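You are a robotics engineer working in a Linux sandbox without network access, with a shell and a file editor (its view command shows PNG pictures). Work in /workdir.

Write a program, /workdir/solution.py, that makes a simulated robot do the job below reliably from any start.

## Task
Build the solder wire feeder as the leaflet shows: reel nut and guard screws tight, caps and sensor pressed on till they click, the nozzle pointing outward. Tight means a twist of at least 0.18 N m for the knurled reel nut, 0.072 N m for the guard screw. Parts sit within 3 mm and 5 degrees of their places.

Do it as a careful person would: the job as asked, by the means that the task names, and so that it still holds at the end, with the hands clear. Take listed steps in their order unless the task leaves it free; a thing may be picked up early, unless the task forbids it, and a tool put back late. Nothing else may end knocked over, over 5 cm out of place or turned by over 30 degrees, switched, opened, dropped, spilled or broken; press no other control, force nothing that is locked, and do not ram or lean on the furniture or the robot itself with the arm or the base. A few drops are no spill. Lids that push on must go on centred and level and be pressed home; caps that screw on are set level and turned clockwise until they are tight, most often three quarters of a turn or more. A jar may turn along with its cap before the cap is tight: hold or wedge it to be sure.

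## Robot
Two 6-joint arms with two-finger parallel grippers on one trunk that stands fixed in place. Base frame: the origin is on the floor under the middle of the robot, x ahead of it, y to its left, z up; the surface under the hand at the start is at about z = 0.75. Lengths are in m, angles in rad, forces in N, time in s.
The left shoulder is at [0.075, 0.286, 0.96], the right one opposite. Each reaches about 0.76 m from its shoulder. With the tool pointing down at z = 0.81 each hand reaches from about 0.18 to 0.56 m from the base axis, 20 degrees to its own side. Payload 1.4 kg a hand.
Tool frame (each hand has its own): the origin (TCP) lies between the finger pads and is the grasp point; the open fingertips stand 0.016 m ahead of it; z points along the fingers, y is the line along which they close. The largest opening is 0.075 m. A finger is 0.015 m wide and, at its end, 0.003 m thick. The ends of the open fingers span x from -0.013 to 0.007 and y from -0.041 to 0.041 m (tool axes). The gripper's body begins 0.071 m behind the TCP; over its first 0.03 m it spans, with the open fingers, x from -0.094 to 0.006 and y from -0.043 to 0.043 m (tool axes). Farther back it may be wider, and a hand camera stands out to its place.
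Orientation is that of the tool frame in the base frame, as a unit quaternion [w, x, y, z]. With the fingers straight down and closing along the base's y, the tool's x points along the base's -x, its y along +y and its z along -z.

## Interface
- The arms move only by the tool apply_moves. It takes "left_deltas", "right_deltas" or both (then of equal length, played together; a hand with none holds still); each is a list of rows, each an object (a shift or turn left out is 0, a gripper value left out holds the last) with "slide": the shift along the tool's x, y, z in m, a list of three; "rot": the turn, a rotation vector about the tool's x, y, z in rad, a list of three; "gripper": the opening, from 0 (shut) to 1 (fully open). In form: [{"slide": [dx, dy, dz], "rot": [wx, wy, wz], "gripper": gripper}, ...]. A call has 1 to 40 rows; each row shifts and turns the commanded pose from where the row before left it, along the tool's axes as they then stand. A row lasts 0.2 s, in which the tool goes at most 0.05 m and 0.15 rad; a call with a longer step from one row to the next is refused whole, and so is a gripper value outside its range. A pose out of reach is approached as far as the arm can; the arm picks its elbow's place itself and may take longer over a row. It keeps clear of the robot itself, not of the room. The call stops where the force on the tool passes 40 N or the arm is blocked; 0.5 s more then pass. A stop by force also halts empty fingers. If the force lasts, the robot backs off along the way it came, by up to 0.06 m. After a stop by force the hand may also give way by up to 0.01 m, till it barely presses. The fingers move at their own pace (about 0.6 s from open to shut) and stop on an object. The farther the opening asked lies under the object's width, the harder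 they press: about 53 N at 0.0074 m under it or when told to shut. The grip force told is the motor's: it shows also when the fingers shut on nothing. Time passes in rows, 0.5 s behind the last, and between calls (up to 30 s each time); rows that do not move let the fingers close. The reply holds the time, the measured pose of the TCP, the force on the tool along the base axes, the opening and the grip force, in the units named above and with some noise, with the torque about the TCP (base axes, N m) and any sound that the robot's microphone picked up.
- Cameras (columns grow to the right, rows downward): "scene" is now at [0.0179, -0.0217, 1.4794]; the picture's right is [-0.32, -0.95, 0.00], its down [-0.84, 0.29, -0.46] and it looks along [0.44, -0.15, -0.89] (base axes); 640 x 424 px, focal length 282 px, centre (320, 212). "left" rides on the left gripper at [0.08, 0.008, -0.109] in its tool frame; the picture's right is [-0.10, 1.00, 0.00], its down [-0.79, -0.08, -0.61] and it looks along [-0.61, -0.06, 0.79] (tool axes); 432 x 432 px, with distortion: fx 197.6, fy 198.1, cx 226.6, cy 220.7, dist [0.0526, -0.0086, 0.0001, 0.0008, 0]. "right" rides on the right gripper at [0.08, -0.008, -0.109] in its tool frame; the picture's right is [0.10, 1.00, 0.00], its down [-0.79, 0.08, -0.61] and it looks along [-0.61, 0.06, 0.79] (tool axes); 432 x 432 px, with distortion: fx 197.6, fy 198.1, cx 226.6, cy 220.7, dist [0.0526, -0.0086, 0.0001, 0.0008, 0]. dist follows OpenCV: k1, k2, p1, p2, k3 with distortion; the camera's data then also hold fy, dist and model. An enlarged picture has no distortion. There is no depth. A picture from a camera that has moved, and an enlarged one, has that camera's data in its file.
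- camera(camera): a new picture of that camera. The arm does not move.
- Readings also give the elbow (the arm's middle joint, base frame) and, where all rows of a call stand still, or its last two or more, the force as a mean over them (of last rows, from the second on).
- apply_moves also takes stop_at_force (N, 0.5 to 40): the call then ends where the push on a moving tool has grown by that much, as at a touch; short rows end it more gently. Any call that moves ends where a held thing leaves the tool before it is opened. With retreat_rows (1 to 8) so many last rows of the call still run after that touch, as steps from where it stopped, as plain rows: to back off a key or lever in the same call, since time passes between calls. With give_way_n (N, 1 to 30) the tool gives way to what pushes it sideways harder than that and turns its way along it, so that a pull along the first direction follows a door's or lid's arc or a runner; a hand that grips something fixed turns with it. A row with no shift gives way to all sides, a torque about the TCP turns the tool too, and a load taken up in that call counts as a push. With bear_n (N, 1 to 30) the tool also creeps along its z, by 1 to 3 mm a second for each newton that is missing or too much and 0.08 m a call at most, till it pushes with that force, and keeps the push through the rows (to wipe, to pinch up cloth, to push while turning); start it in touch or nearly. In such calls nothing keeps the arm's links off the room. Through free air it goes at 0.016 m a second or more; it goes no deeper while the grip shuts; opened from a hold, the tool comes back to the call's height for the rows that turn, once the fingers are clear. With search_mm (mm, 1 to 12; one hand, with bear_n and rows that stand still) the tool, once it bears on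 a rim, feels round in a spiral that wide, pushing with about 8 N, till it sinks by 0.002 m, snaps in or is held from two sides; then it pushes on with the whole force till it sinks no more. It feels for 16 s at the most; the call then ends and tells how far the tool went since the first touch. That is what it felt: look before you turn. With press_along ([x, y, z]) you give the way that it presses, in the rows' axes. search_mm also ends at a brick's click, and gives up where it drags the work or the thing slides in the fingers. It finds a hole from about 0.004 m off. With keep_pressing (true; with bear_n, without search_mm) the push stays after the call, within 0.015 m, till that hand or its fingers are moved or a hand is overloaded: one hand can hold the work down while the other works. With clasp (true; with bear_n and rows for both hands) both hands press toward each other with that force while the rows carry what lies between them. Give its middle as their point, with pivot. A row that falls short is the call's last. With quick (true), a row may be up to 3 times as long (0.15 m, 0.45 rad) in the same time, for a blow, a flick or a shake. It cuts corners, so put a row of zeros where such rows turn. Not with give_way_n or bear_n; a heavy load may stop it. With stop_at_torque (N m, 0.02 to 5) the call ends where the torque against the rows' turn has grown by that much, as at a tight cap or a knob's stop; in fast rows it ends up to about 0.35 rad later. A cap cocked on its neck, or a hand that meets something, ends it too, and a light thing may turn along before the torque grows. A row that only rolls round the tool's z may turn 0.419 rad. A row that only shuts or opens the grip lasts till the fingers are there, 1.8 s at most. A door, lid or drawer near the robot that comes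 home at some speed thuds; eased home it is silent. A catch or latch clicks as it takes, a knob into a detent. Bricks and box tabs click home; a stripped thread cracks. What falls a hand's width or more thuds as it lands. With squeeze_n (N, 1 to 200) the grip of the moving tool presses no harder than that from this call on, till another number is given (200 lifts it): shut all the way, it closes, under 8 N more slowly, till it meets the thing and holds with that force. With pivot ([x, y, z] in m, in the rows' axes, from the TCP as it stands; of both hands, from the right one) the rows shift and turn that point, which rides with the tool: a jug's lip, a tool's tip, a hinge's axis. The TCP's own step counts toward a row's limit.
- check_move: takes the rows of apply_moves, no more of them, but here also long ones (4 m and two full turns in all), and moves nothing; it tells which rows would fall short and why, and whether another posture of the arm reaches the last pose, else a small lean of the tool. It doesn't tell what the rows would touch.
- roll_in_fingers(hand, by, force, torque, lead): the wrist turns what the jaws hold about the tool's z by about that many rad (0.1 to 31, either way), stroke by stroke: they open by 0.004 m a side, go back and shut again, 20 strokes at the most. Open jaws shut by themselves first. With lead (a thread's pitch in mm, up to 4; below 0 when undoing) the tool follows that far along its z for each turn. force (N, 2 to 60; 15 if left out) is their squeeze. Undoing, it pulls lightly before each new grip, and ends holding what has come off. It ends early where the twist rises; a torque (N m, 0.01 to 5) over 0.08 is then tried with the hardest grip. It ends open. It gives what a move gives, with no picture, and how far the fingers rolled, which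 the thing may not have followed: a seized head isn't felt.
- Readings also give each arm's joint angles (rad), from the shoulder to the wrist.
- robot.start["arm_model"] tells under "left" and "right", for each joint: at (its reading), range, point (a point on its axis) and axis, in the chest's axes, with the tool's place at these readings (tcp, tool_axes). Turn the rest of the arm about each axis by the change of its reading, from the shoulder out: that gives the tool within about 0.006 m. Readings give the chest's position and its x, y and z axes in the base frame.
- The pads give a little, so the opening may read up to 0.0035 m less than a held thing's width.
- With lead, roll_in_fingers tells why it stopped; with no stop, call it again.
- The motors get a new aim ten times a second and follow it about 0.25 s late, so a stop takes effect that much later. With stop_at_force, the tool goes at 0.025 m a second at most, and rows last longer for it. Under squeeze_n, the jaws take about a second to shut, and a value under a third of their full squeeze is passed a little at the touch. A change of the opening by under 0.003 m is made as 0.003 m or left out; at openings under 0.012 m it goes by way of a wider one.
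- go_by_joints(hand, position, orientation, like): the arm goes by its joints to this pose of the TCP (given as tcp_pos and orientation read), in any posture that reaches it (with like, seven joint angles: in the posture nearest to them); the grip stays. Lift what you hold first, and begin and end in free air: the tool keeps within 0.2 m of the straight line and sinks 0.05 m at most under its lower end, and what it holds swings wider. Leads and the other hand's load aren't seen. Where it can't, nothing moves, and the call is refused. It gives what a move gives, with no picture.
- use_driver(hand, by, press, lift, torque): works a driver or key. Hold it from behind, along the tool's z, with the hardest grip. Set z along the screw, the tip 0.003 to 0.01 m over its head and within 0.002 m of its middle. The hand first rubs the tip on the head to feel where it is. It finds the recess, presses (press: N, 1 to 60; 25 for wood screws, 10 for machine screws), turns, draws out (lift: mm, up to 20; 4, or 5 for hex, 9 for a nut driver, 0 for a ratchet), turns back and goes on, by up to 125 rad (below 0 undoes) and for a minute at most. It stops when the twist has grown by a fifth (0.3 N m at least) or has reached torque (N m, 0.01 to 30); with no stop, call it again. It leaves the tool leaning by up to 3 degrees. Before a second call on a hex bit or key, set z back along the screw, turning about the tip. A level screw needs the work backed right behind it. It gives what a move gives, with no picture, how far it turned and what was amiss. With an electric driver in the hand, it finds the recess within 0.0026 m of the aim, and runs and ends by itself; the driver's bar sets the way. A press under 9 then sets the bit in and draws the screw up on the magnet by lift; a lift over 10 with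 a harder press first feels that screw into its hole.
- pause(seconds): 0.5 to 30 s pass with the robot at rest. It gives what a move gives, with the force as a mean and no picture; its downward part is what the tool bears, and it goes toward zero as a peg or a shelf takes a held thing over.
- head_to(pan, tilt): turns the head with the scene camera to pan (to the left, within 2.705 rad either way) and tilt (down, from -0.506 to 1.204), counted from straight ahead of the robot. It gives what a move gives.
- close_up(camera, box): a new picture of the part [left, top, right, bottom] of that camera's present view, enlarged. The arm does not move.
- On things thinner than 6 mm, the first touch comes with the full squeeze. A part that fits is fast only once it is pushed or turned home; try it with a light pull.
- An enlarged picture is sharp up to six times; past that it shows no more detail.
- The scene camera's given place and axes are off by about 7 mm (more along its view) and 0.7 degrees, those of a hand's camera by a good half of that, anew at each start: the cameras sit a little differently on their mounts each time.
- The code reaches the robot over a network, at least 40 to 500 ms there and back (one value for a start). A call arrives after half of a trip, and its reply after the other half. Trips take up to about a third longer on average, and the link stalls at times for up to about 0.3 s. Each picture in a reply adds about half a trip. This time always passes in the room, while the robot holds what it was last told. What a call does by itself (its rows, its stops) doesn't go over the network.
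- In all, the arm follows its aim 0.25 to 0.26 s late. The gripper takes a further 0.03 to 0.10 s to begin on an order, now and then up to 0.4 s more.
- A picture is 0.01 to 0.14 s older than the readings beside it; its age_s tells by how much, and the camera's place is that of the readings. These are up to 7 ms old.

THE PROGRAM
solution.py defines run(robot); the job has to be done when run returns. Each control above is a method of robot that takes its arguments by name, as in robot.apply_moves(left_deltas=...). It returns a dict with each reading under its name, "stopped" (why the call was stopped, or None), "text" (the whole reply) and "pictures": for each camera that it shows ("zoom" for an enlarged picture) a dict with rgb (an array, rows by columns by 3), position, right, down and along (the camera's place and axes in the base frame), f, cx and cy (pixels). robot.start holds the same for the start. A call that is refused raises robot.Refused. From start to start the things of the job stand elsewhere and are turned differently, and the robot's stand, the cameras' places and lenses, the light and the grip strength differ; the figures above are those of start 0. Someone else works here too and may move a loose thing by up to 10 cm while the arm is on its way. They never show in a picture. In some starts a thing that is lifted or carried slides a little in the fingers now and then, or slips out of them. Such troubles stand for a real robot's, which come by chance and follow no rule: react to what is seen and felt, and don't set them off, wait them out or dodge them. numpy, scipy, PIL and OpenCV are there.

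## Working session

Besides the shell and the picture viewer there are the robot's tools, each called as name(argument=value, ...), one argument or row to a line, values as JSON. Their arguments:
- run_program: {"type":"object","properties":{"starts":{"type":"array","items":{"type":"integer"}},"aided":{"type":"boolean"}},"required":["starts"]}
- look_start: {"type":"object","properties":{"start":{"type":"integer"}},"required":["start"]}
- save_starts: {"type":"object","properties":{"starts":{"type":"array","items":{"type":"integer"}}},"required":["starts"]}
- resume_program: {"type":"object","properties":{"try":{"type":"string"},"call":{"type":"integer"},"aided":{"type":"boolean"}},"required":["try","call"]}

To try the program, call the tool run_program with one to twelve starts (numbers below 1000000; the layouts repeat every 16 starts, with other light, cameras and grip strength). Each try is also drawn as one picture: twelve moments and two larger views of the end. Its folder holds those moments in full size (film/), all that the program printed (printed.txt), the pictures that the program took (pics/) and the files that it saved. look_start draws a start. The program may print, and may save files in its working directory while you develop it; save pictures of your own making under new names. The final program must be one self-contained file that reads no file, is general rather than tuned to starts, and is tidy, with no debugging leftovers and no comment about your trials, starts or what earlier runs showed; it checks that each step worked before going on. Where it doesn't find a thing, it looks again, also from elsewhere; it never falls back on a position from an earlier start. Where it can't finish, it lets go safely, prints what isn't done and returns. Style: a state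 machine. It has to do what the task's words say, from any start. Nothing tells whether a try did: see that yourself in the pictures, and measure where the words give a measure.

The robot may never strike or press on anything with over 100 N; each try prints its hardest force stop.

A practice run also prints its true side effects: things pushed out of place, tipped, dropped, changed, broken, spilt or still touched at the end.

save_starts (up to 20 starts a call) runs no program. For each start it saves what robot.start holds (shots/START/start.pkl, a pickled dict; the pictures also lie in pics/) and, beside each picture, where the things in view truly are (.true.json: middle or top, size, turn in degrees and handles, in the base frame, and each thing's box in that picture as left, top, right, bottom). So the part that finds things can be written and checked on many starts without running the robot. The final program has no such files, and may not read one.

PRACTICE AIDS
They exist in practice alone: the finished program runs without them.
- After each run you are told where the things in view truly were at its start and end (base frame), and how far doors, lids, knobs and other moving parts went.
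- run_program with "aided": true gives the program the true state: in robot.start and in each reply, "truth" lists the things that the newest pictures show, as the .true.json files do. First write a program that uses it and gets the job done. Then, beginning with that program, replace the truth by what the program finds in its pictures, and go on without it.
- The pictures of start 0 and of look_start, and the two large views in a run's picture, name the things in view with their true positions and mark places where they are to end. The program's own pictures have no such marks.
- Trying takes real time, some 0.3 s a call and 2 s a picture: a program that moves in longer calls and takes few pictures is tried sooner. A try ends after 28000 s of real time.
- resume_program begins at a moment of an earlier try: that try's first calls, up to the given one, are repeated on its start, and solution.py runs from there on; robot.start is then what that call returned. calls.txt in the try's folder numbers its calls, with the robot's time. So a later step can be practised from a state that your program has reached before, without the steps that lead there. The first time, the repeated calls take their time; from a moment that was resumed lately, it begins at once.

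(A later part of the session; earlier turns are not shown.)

View /workdir/tmp/a.png

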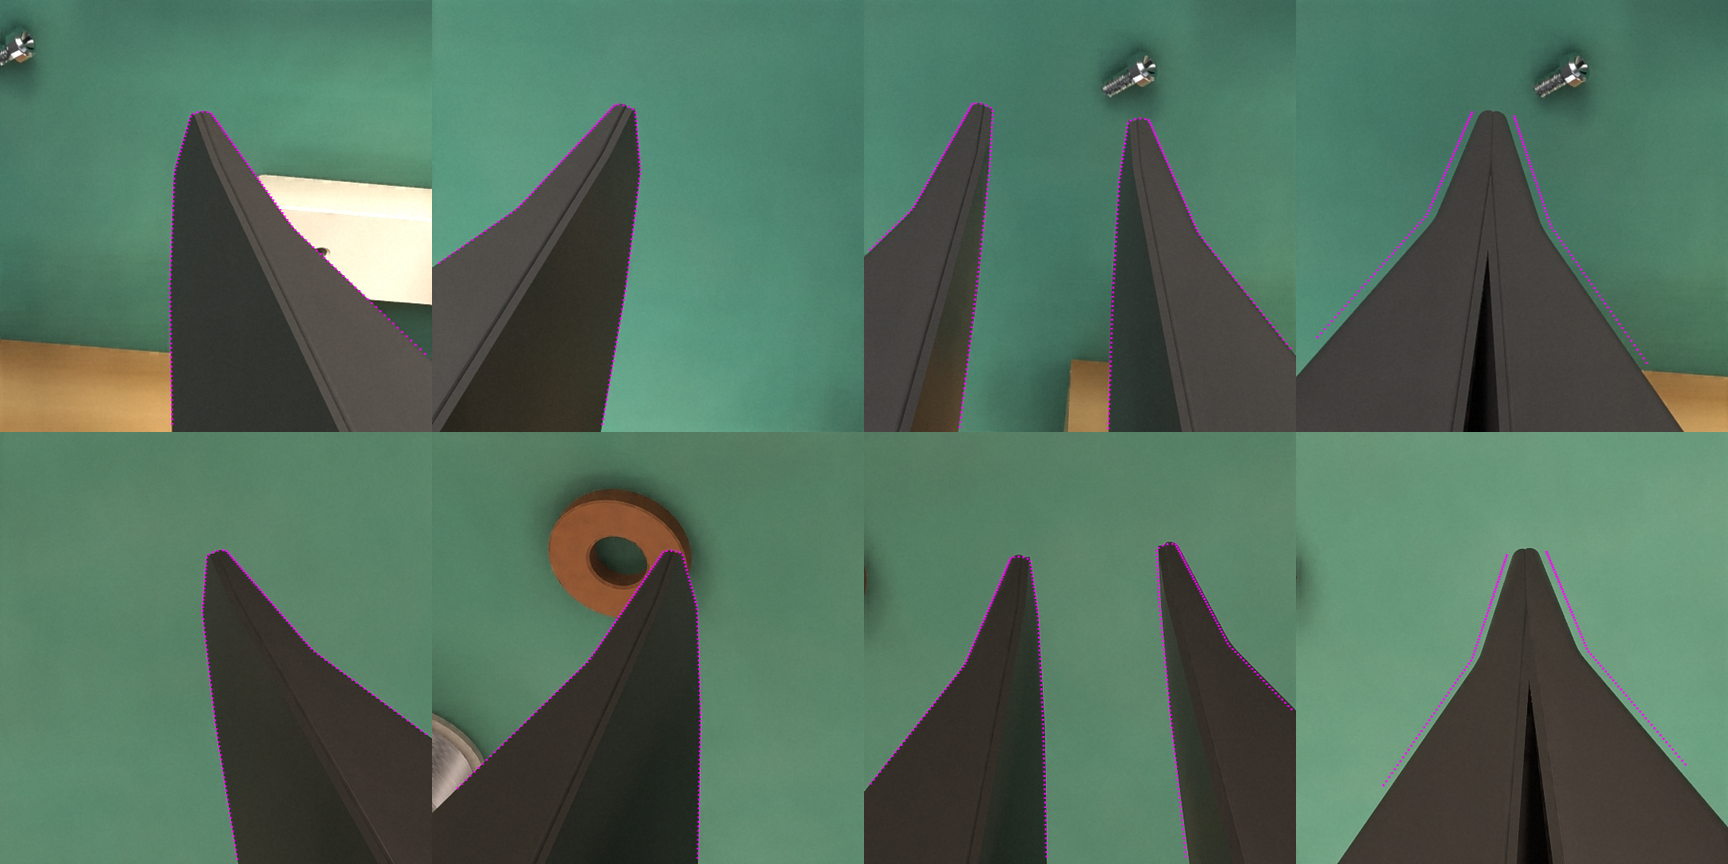

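```bash
cd /workdir; ls; cat src/a_geom.py src/b_shape.py
```

```text
dimfit.py
dv.py
exp.py
kin0.py
mont.py
ortho.py
pics
runs
shots
solution.py
src
start0
t1.py
t2.py
t3.py
t4.py
t5.py
t6.py
tmp
import cv2
import numpy as np
from numpy import cos, degrees, pi, radians, sin
from numpy.linalg import inv, norm
from scipy.spatial import ConvexHull
from scipy.spatial.transform import Rotation

MM = 0.001
UP = np.array([0.0, 0.0, 1.0])


# ---------------------------------------------------------------- poses

def rot(vector):
    return cv2.Rodrigues(np.asarray(vector, float))[0]


def rotvec(matrix):
    return Rotation.from_matrix(matrix[:3, :3]).as_rotvec()


def pose(turn=None, place=(0, 0, 0)):
    out = np.eye(4)
    out[:3, 3] = place
    if turn is not None:
        out[:3, :3] = turn
    return out


def shift(x=0.0, y=0.0, z=0.0):
    return pose(None, (x, y, z))


def rx(angle):
    return pose(rot((angle, 0, 0)))


def ry(angle):
    return pose(rot((0, angle, 0)))


def rz(angle):
    return pose(rot((0, 0, angle)))


def apply(frame, points):
    return np.asarray(points, float) @ frame[:3, :3].T + frame[:3, 3]


def unit(vector):
    return vector / (norm(vector, axis=-1, keepdims=True) + 1e-12)


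def wrap(angle, period=2 * pi):
    return (angle + period / 2) % period - period / 2


def heading(vector):
    return np.arctan2(vector[1], vector[0])


def angle_between(a, b):
    return np.arccos(np.clip(unit(a) @ unit(b), -1, 1))


def turn_onto(a, b):
    """The least rotation that takes direction a to direction b."""
    return rot(unit(np.cross(a, b)) * angle_between(a, b))


def blend(a, b, share):
    turn = a[:3, :3] @ rot(share * rotvec(a[:3, :3].T @ b[:3, :3]))
    return pose(turn, a[:3, 3] + share * (b[:3, 3] - a[:3, 3]))


def gap(a, b):
    """Distance and angle between two poses."""
    return norm(a[:3, 3] - b[:3, 3]), norm(rotvec(a[:3, :3].T @ b[:3, :3]))


# ---------------------------------------------------------------- shapes

def circle(diameter, z, at=(0, 0), sides=36):
    a = np.arange(sides) * 2 * pi / sides
    return np.c_[at[0] + diameter / 2 * cos(a), at[1] + diameter / 2 * sin(a), z + 0 * a]


def rectangle(length, width, z, at=(0, 0), corner=0.0):
    points = []
    for k, (sx, sy) in enumerate(((1, 1), (-1, 1), (-1, -1), (1, -1))):
        for a in (k + np.linspace(0, 1, 4 if corner else 1)) * pi / 2:
            points.append((at[0] + sx * (length / 2 - corner) + corner * cos(a),
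                           at[1] + sy * (width / 2 - corner) + corner * sin(a), z))
    return np.array(points)


def cylinder(diameter, low, high, at=(0, 0), bevel=0.0, sides=36):
    rings = [(diameter - 2 * bevel, low), (diameter, low + bevel),
             (diameter, high - bevel), (diameter - 2 * bevel, high)]
    return np.vstack([circle(d, z, at, sides) for d, z in rings])


def block(length, width, low, high, at=(0, 0), bevel=0.0, corner=0.0):
    rings = [(bevel, low), (0, low + bevel), (0, high - bevel), (bevel, high)]
    return np.vstack([rectangle(length - 2 * b, width - 2 * b, z, at, max(corner - b, 0))
                      for b, z in rings])


class Shape:
    """Convex solids and closed lines on their upper faces, given in mm, kept as points along edges."""

    def __init__(self, solids, marks=(), hidden=(), spacing=1.0):
        self.planes, self.corners, samples = [], [], []
        for owner, points in enumerate(list(solids) + list(hidden)):
            hull = ConvexHull(np.unique(np.round(points, 4), axis=0) * MM)
            self.planes.append(np.unique(np.round(hull.equations, 6), axis=0))
            self.corners.append(hull.points[hull.vertices])
            if owner >= len(solids):
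                continue
            for face, others in enumerate(hull.neighbors):
                for k, other in enumerate(others):
                    one, two = hull.equations[[face, other], :3]
                    if other > face and one @ two < 0.9999:
                        ends = hull.points[np.delete(hull.simplices[face], k)]
                        samples += self.along(*ends, one, two, owner, spacing)
        for line in marks:
            for a, b in zip(line * MM, np.roll(line * MM, -1, axis=0)):
                samples += self.along(a, b, UP, 0 * UP, -1, spacing)
        (self.point, self.tangent, self.face, self.other_face,
         self.owner, self.length) = map(np.array, zip(*samples))
        everything = np.vstack(self.corners)
        self.low, self.high = everything.min(0), everything.max(0)
        self.middle = (self.low + self.high) / 2

    @staticmethod
    def along(a, b, face, other_face, owner, spacing):
        count = max(1, round(norm(b - a) / (spacing * MM)))
        return [(a + (b - a) * (k + 0.5) / count, unit(b - a), face, other_face, owner, norm(b - a) / count)
                for k in range(count)]

    def hides(self, eye, points, margin=0.0, owner=None):
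        """Which points lie behind this shape as seen from the eye, all in the shape's frame."""
        hidden = np.zeros(len(points), bool)
        ray = eye - points
        for k, planes in enumerate(self.planes):
            start = points @ planes[:, :3].T + planes[:, 3] - margin
            rate = ray @ planes[:, :3].T
            cross = -start / np.where(abs(rate) < 1e-12, 1e-12, rate)
            enter = np.where(rate < 0, cross, 0).max(1).clip(0.004)
            leave = np.where(rate >= 0, cross, 1).min(1)
            hidden |= (enter < leave) & (True if owner is None else owner != k)
        return hidden

    def edges(self, eye):
        """Indices of the points on outlines and marks that the eye sees."""
        ray = unit(eye - self.point)
        one, two = (ray * self.face).sum(1), (ray * self.other_face).sum(1)
        index = np.flatnonzero(np.where(self.owner < 0, one > 0.15, one * two < 0))
        return index[~self.hides(eye, self.point[index], owner=self.owner[index])]

    def distance(self, points):
        """A lower bound of each point's distance from the shape; negative inside."""
        return np.min([(points @ p[:, :3].T + p[:, 3]).max(1) for p in self.planes], axis=0)
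```

```bash
cd /workdir; cat src/c_view.py; cat src/base0.py; cat dv.py
```

```text
# ---------------------------------------------------------------- pictures

class View:
    """An undistorted picture and the pose of its camera."""

    def __init__(self, picture, camera):
        self.rgb, self.camera = picture["rgb"], camera
        self.f, self.centre = picture["f"], np.array([picture["cx"], picture["cy"]]) - 0.5
        self.size = np.array(self.rgb.shape[1::-1])
        if "dist" in picture:
            lens = np.array([[self.f, 0, self.centre[0]], [0, picture["fy"], self.centre[1]], [0, 0, 1]])
            plain = np.array([[self.f, 0, self.centre[0]], [0, self.f, self.centre[1]], [0, 0, 1]])
            self.rgb = cv2.undistort(self.rgb, lens, np.array(picture["dist"], float), None, plain)
        self.tone = cv2.GaussianBlur(np.sqrt(self.rgb.astype(np.float32) + 6) * 16, (0, 0), 0.9)
        self.flow = None

    @property
    def eye(self):
        return self.camera[:3, 3]

    def pixel(self, points):
        seen = apply(inv(self.camera), points)
        return seen[..., :2] / seen[..., 2:].clip(1e-3) * self.f + self.centre

    def ray(self, pixels):
        flat = (np.asarray(pixels, float) - self.centre) / self.f
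        return np.concatenate([flat, np.ones_like(flat[..., :1])], -1) @ self.camera[:3, :3].T

    def on_level(self, pixels, z):
        ray = self.ray(pixels)
        return self.eye + ray * (z - self.eye[2]) / ray[..., 2:].clip(None, -1e-3)

    def holds(self, pixels, border=0):
        return ((pixels > border) & (pixels < self.size - 1 - border)).all(-1)

    def scale(self, point):
        """Pixels to the metre at that point."""
        return self.f / max(apply(inv(self.camera), point)[2], 0.02)

    def mask(self, shape, frame, grow=0):
        out = np.zeros(self.rgb.shape[:2], np.uint8)
        for corners in shape.corners:
            outline = self.pixel(apply(frame, corners)).clip(-4000, 4000)
            cv2.fillConvexPoly(out, cv2.convexHull(np.int32(outline * 8)), 1, shift=3)
        if grow:
            disc = cv2.getStructuringElement(cv2.MORPH_ELLIPSE, (2 * abs(grow) + 1,) * 2)
            out = cv2.dilate(out, disc) if grow > 0 else cv2.erode(out, disc)
        return out > 0

    def directions(self):
        """Per pixel, the doubled angle of the edge there, as a vector no longer than 1."""
        if self.flow is None:
            gx, gy = (cv2.Sobel(self.tone, cv2.CV_32F, *d) / 8 for d in ((1, 0), (0, 1)))
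            xx, yy, xy = (gx * gx).sum(2), (gy * gy).sum(2), (gx * gy).sum(2)
            self.flow = np.dstack([xx - yy, 2 * xy]) / (xx + yy + 25)[..., None]
        return self.flow

    def outline(self, shape, frame, others=(), most=500):
        """Visible edge points of a shape: in its own frame, in pixels, with their normals and lengths."""
        index = shape.edges(apply(inv(frame), self.eye))
        points = apply(frame, shape.point[index])
        keep = self.holds(self.pixel(points), 3)
        for other, where, margin in others:
            back = inv(where)
            keep[keep] = ~other.hides(apply(back, self.eye), apply(back, points[keep]), margin)
        index, points = index[keep], points[keep]
        step = len(index) // most + 1
        index, points = index[::step], points[::step]
        pixels = self.pixel(points)
        way = self.pixel(points + shape.tangent[index] @ frame[:3, :3].T * 1e-4) - pixels
        length = norm(way, axis=1) * 1e4 * shape.length[index] * step
        return shape.point[index], pixels, unit(way)[:, ::-1] * (1, -1), length

    def nearest_edges(self, pixels, normals, reach):
        """Offset along each normal to the likeliest edge, and that edge's strength from 0 to 1."""
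        half = int(2.5 * reach) + 3
        steps = np.arange(-half, half + 1)
        line = pixels[:, None] + steps[:, None] * normals[:, None]
        profile = 0
        for aside in (-1.2, 0, 1.2):
            at = np.float32(line + aside * (normals[:, None, ::-1] * (1, -1)))
            profile += cv2.remap(self.tone, at, None, cv2.INTER_LINEAR, borderMode=cv2.BORDER_REPLICATE) / 3
        slope = norm(profile[:, 2:] - profile[:, :-2], axis=2) / 2
        before, middle, after = slope[:, :-2], slope[:, 1:-1], slope[:, 2:]
        strength = middle ** 2 / (middle ** 2 + 25) * (middle >= before) * (middle > after)
        offset = steps[2:-2] + (before - after) / (2 * (before - 2 * middle + after)).clip(None, -1e-6)
        offset = np.where(strength > 0, offset, steps[2:-2])
        best = (strength * middle ** 0.5 * np.exp(-0.5 * (offset / reach) ** 2)).argmax(1)
        rows = np.arange(len(pixels))
        return offset[rows, best], strength[rows, best]


def slide_match(view, shape, frame, others, span):
    """Shift a shape across the line of sight, by up to span, to where its edges fit best."""
    _, pixels, normals, length = view.outline(shape, frame, others)
    if len(pixels) < 8:
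        return frame, 0.0
    middle = apply(frame, shape.middle)
    scale = view.scale(middle)
    radius = int(min(span * scale, 260)) + 2
    low = pixels.min(0).astype(int) - 1
    high = np.minimum(pixels.max(0).astype(int) + 3, view.size)
    stencil = np.zeros((high[1] - low[1], high[0] - low[0], 2), np.float32)
    doubled = np.c_[normals[:, 0] ** 2 - normals[:, 1] ** 2, 2 * normals[:, 0] * normals[:, 1]]
    column, row = np.int32(pixels - low + 0.5).T
    np.add.at(stencil, (row, column), doubled * length[:, None] / length.sum())
    flow = cv2.copyMakeBorder(view.directions(), *[radius] * 4, cv2.BORDER_CONSTANT)
    score = cv2.matchTemplate(flow[low[1]:high[1] + 2 * radius, low[0]:high[0] + 2 * radius], stencil, cv2.TM_CCORR)
    steps = np.arange(-radius, radius + 1)
    score = cv2.GaussianBlur(score, (0, 0), 1.2) * (1 - 0.25 * (steps ** 2 + steps[:, None] ** 2) / radius ** 2)
    _, best, _, place = cv2.minMaxLoc(score)
    move = view.camera[:3, :2] @ (np.array(place) - radius) / scale
    return shift(*move) @ frame, best


class Fit:
    """A shape's pose, fitted to the edges in one or more views.

    leeway is the doubt about the expected pose: along and about the given axes."""

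    def __init__(self, views, shape, start, leeway, others=(), expected=None, axes=np.eye(3), reach=7.0):
        expected = start if expected is None else expected
        prior = np.diag(1 / np.square(leeway))
        self.pose, self.quality, self.length = start, 0.0, 0.0
        self.doubt = inv(prior)
        for width in np.r_[np.geomspace(reach, 1.6, 6), 1.4, 1.2, 1.2]:
            middle = apply(self.pose, shape.middle)
            slopes, offsets, strengths, lengths = [], [], [], []
            for view in views:
                points, pixels, normals, length = view.outline(shape, self.pose, others)
                if len(points) < 4:
                    continue
                offset, strength = view.nearest_edges(pixels, normals, width)
                points = apply(self.pose, points)
                depth = apply(inv(view.camera), points)[:, 2:]
                pull = np.c_[normals * view.f, -((pixels - view.centre) * normals).sum(1)] / depth
                pull = pull @ view.camera[:3, :3].T
                slopes.append(np.c_[pull @ axes, np.cross(points - middle, pull) @ axes])
                offsets.append(offset)
                strengths.append(strength)
                lengths.append(length)
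            if not slopes:
                return
            slope, offset, strength, length = map(np.concatenate, (slopes, offsets, strengths, lengths))
            drift = np.r_[(middle - apply(expected, shape.middle)) @ axes,
                          rotvec(self.pose[:3, :3] @ expected[:3, :3].T) @ axes]
            step = np.zeros(6)
            for _ in range(4):
                miss = (offset - slope @ step) / (0.6 * width)
                weight = strength * length / 12 / (1 + miss ** 2) ** 2 / (0.5 * width) ** 2
                normal = slope.T @ (slope * weight[:, None]) + prior
                step = np.linalg.solve(normal, slope.T @ (weight * offset) - prior @ drift)
            self.pose = pose(rot(axes @ step[3:]), middle + axes @ step[:3]) @ shift(*-middle) @ self.pose
        self.doubt = inv(normal)
        self.length = length.sum()
        self.quality = (length * np.minimum(2 * strength, 1) * (abs(offset - slope @ step) < 1.5)).sum() / self.length


import numpy as np, cv2, time, pickle
from scipy.spatial.transform import Rotation
from numpy import sin, cos, pi, radians, degrees
from numpy.linalg import norm, inv

def rot(v): return Rotation.from_rotvec(np.asarray(v,float)).as_matrix()
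def rotvec(R): return Rotation.from_matrix(R).as_rotvec()
def rx(a): return rot([a,0,0])
def ry(a): return rot([0,a,0])
def rz(a): return rot([0,0,a])
def pose(R=None,p=(0,0,0)):
    T=np.eye(4); T[:3,3]=p
    if R is not None: T[:3,:3]=R
    return T
def apply(T,P): return np.asarray(P,float)@T[:3,:3].T+T[:3,3]
def wrap(a): return (a+pi)%(2*pi)-pi
DOWN=np.diag([-1.,1,-1])
SIDE={'right':1,'left':-1}
LIM=np.array([[-2.583,3.019],[-1.535,2.059],[0.035,3.054],[-1.535,1.535],[0.035,3.106],[-2.059,2.059]])
UP,FORE,FANG=0.264,np.hypot(.245,.06),np.arctan2(.06,.245)
def fk(hand,q):
    s=SIDE[hand]
    T=pose(rz(s*q[0]),(0.06,-s*0.3,0.96))@pose(ry(q[1]),(0.02,0,0))@pose(ry(q[2]-pi/2),(0,0,UP))@pose(ry(q[3]-pi/2),(.245,0,.06))
    return T@pose(rx(-s*(q[4]-pi/2))@rz(-s*q[5]),(0,0,-.074))@pose(DOWN,(-.044,0,-.1663))
def ik(hand,T):
    s=SIDE[hand]
    w=apply(T,(-.044,0,-.1663))-(0.06,-s*0.3,0.96)
    a=np.arctan2(w[1],w[0])
    M=rz(-a)@T[:3,:3]@DOWN
    pitch,b,c=Rotation.from_matrix(M).as_euler('YXZ')
    r=np.hypot(w[0],w[1])-0.02+.074*sin(pitch); z=w[2]+.074*cos(pitch)
    d=np.hypot(r,z)
    if d>UP+FORE-1e-4 or d<0.08: return None
    q2=np.arctan2(r,z)-np.arccos((UP**2+d*d-FORE**2)/(2*UP*d))
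    q3=pi-np.arccos((UP**2+FORE**2-d*d)/(2*UP*FORE))+FANG
    q=np.array([s*a,q2,q3,pitch-q2-q3+pi,pi/2-s*b,-s*c])
    return q if np.all(q>LIM[:,0]) and np.all(q<LIM[:,1]) else None
def tool(p,az=0,tilt=0): return pose(rz(az)@ry(-tilt)@DOWN,p)
def blend(A,B,t): return pose(A[:3,:3]@rot(t*rotvec(A[:3,:3].T@B[:3,:3])),A[:3,3]+t*(B[:3,3]-A[:3,3]))
def rows_of(path):
    out=[]
    for A,B in zip(path,path[1:]):
        D=inv(A)@B
        out.append({'slide':D[:3,3].tolist(),'rot':rotvec(D[:3,:3]).tolist()})
    return out
class Bot:
    def __init__(s,robot): s.robot=robot; s.r=robot.start; s.shots=[]
    def T(s,h):
        w,x,y,z=s.r[h+'_orientation']
        return pose(Rotation.from_quat([x,y,z,w]).as_matrix(),s.r[h+'_tcp_pos'])
    def q(s,h): return np.delete(s.r[h+'_joint angles'],2)
    def jpath(s,h,q1):
        q0=s.q(h)
        for n in range(1,200):
            P=[fk(h,q0+(q1-q0)*k/n) for k in range(n+1)]
            rows=rows_of(P)
            if all(norm(r['slide'])<.045 and norm(r['rot'])<.14 for r in rows): return rows
    def lpath(s,h,B,step=.03):
        A=s.T(h); D=inv(A)@B
        n=int(max(norm(D[:3,3])/step,norm(rotvec(D[:3,:3]))/.12))+1
        return rows_of([blend(A,B,k/n) for k in range(n+1)])
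    def play(s,rows,**k):
        n=max(map(len,rows.values()))
        rows={h:r+[{}]*(n-len(r)) for h,r in rows.items()}
        for i in range(0,n,40):
            s.r=s.robot.apply_moves(**{h+'_deltas':r[i:i+40] for h,r in rows.items()},**k)
            if s.r['stopped']: print('STOP',s.r['stopped']); break
        return s.r
    def goj(s,h,T): 
        q=ik(h,T)
        if q is None: print('no ik',h,T[:3,3]); return None
        return s.play({h:s.jpath(h,q)})
    def gol(s,h,T,**k): return s.play({h:s.lpath(h,T)},**k)
    def grip(s,h,w,**k): return s.play({h:[{'gripper':w/0.075}]},**k)
    def keep(s,pic,cam,tag):
        s.shots.append(dict(pic=pic,cam=cam,tag=tag,r={k:v for k,v in s.r.items() if k not in('pictures','text')}))
        return pic
    def cam(s,c,tag=''): return s.keep(s.robot.camera(camera=c)['pictures'][c],c,tag)
    def zoom(s,c,u,v,half,tag=''):
        k=1 if c!='scene' else 424/640
        W,H=(432,432) if c!='scene' else (640,424)
        u=np.clip(u,half,W-half); v=np.clip(v,half*k,H-half*k)
        return s.keep(s.robot.close_up(camera=c,box=[int(u-half),int(v-half*k),int(u+half),int(v+half*k)])['pictures']['zoom'],c,tag)
    def save(s): pickle.dump(s.shots,open('shots.pkl','wb'))
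def campose(pic): return pose(np.array([pic['right'],pic['down'],pic['along']]).T,pic['position'])
def project(pic,P,C=None):
    C=campose(pic) if C is None else C
    X=apply(inv(C),P); x=X[...,:2]/X[...,2:]
    if 'dist' in pic:
        k1,k2,p1,p2,k3=pic['dist']; r2=(x**2).sum(-1,keepdims=True)
        a,b=x[...,:1],x[...,1:]
        x=x*(1+k1*r2+k2*r2**2)+np.concatenate([2*p1*a*b+p2*(r2+2*a*a),p1*(r2+2*b*b)+2*p2*a*b],-1)
    return x*[pic['f'],pic.get('fy',pic['f'])]+[pic['cx'],pic['cy']]
PARK=np.array([-1.0,0.0,1.65,1.45,pi/2,-0.5])

def run(robot):
    b=Bot(robot)
    try: main(b,robot)
    finally: b.save()
import pickle, json, glob, os
def load(*names):
    g={}
    for n in names: exec(compile(open(f'/workdir/src/{n}.py').read(),n,'exec'),g)
    return g
globals().update(load('a_geom','b_shape','c_view'))
def campose(pic): return pose(np.array([pic['right'],pic['down'],pic['along']]).T,pic['position'])
def ortho(T):
    T=T.copy(); T[:3,:3]=Rotation.from_matrix(T[:3,:3]).as_matrix(); return T
def view_of(pic): return View(pic,ortho(campose(pic)))
def view_file(f):
    p=json.load(open(f+'.json')); p['rgb']=cv2.imread(f+'.png')[...,::-1].copy(); return view_of(p)
def readpose(r,h):
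    w,x,y,z=r[h+'_orientation']; return pose(Rotation.from_quat([x,y,z,w]).as_matrix(),r[h+'_tcp_pos'])
def draw(v,items,k=1,others=()):
    im=cv2.resize(v.rgb,None,fx=k,fy=k,interpolation=cv2.INTER_CUBIC)
    for sh,T in items:
        _,px,n,l=v.outline(sh,T,others,most=5000)
        for p in px: cv2.circle(im,tuple(np.int32(((p+.5)*k-.5)*8)),4,(255,0,255),-1,cv2.LINE_AA,3)
    return im
def sheet(ims,cols,f='tmp/a.png',scale=1):
    h=max(i.shape[0] for i in ims); w=max(i.shape[1] for i in ims)
    M=np.zeros((h*((len(ims)+cols-1)//cols),w*cols,3),np.uint8)
    for k,i in enumerate(ims): M[k//cols*h:k//cols*h+i.shape[0],k%cols*w:k%cols*w+i.shape[1]]=i
    if scale!=1: M=cv2.resize(M,None,fx=scale,fy=scale,interpolation=cv2.INTER_AREA)
    cv2.imwrite(f,M[...,::-1])
np.set_printoptions(precision=2,suppress=True,linewidth=170)
```

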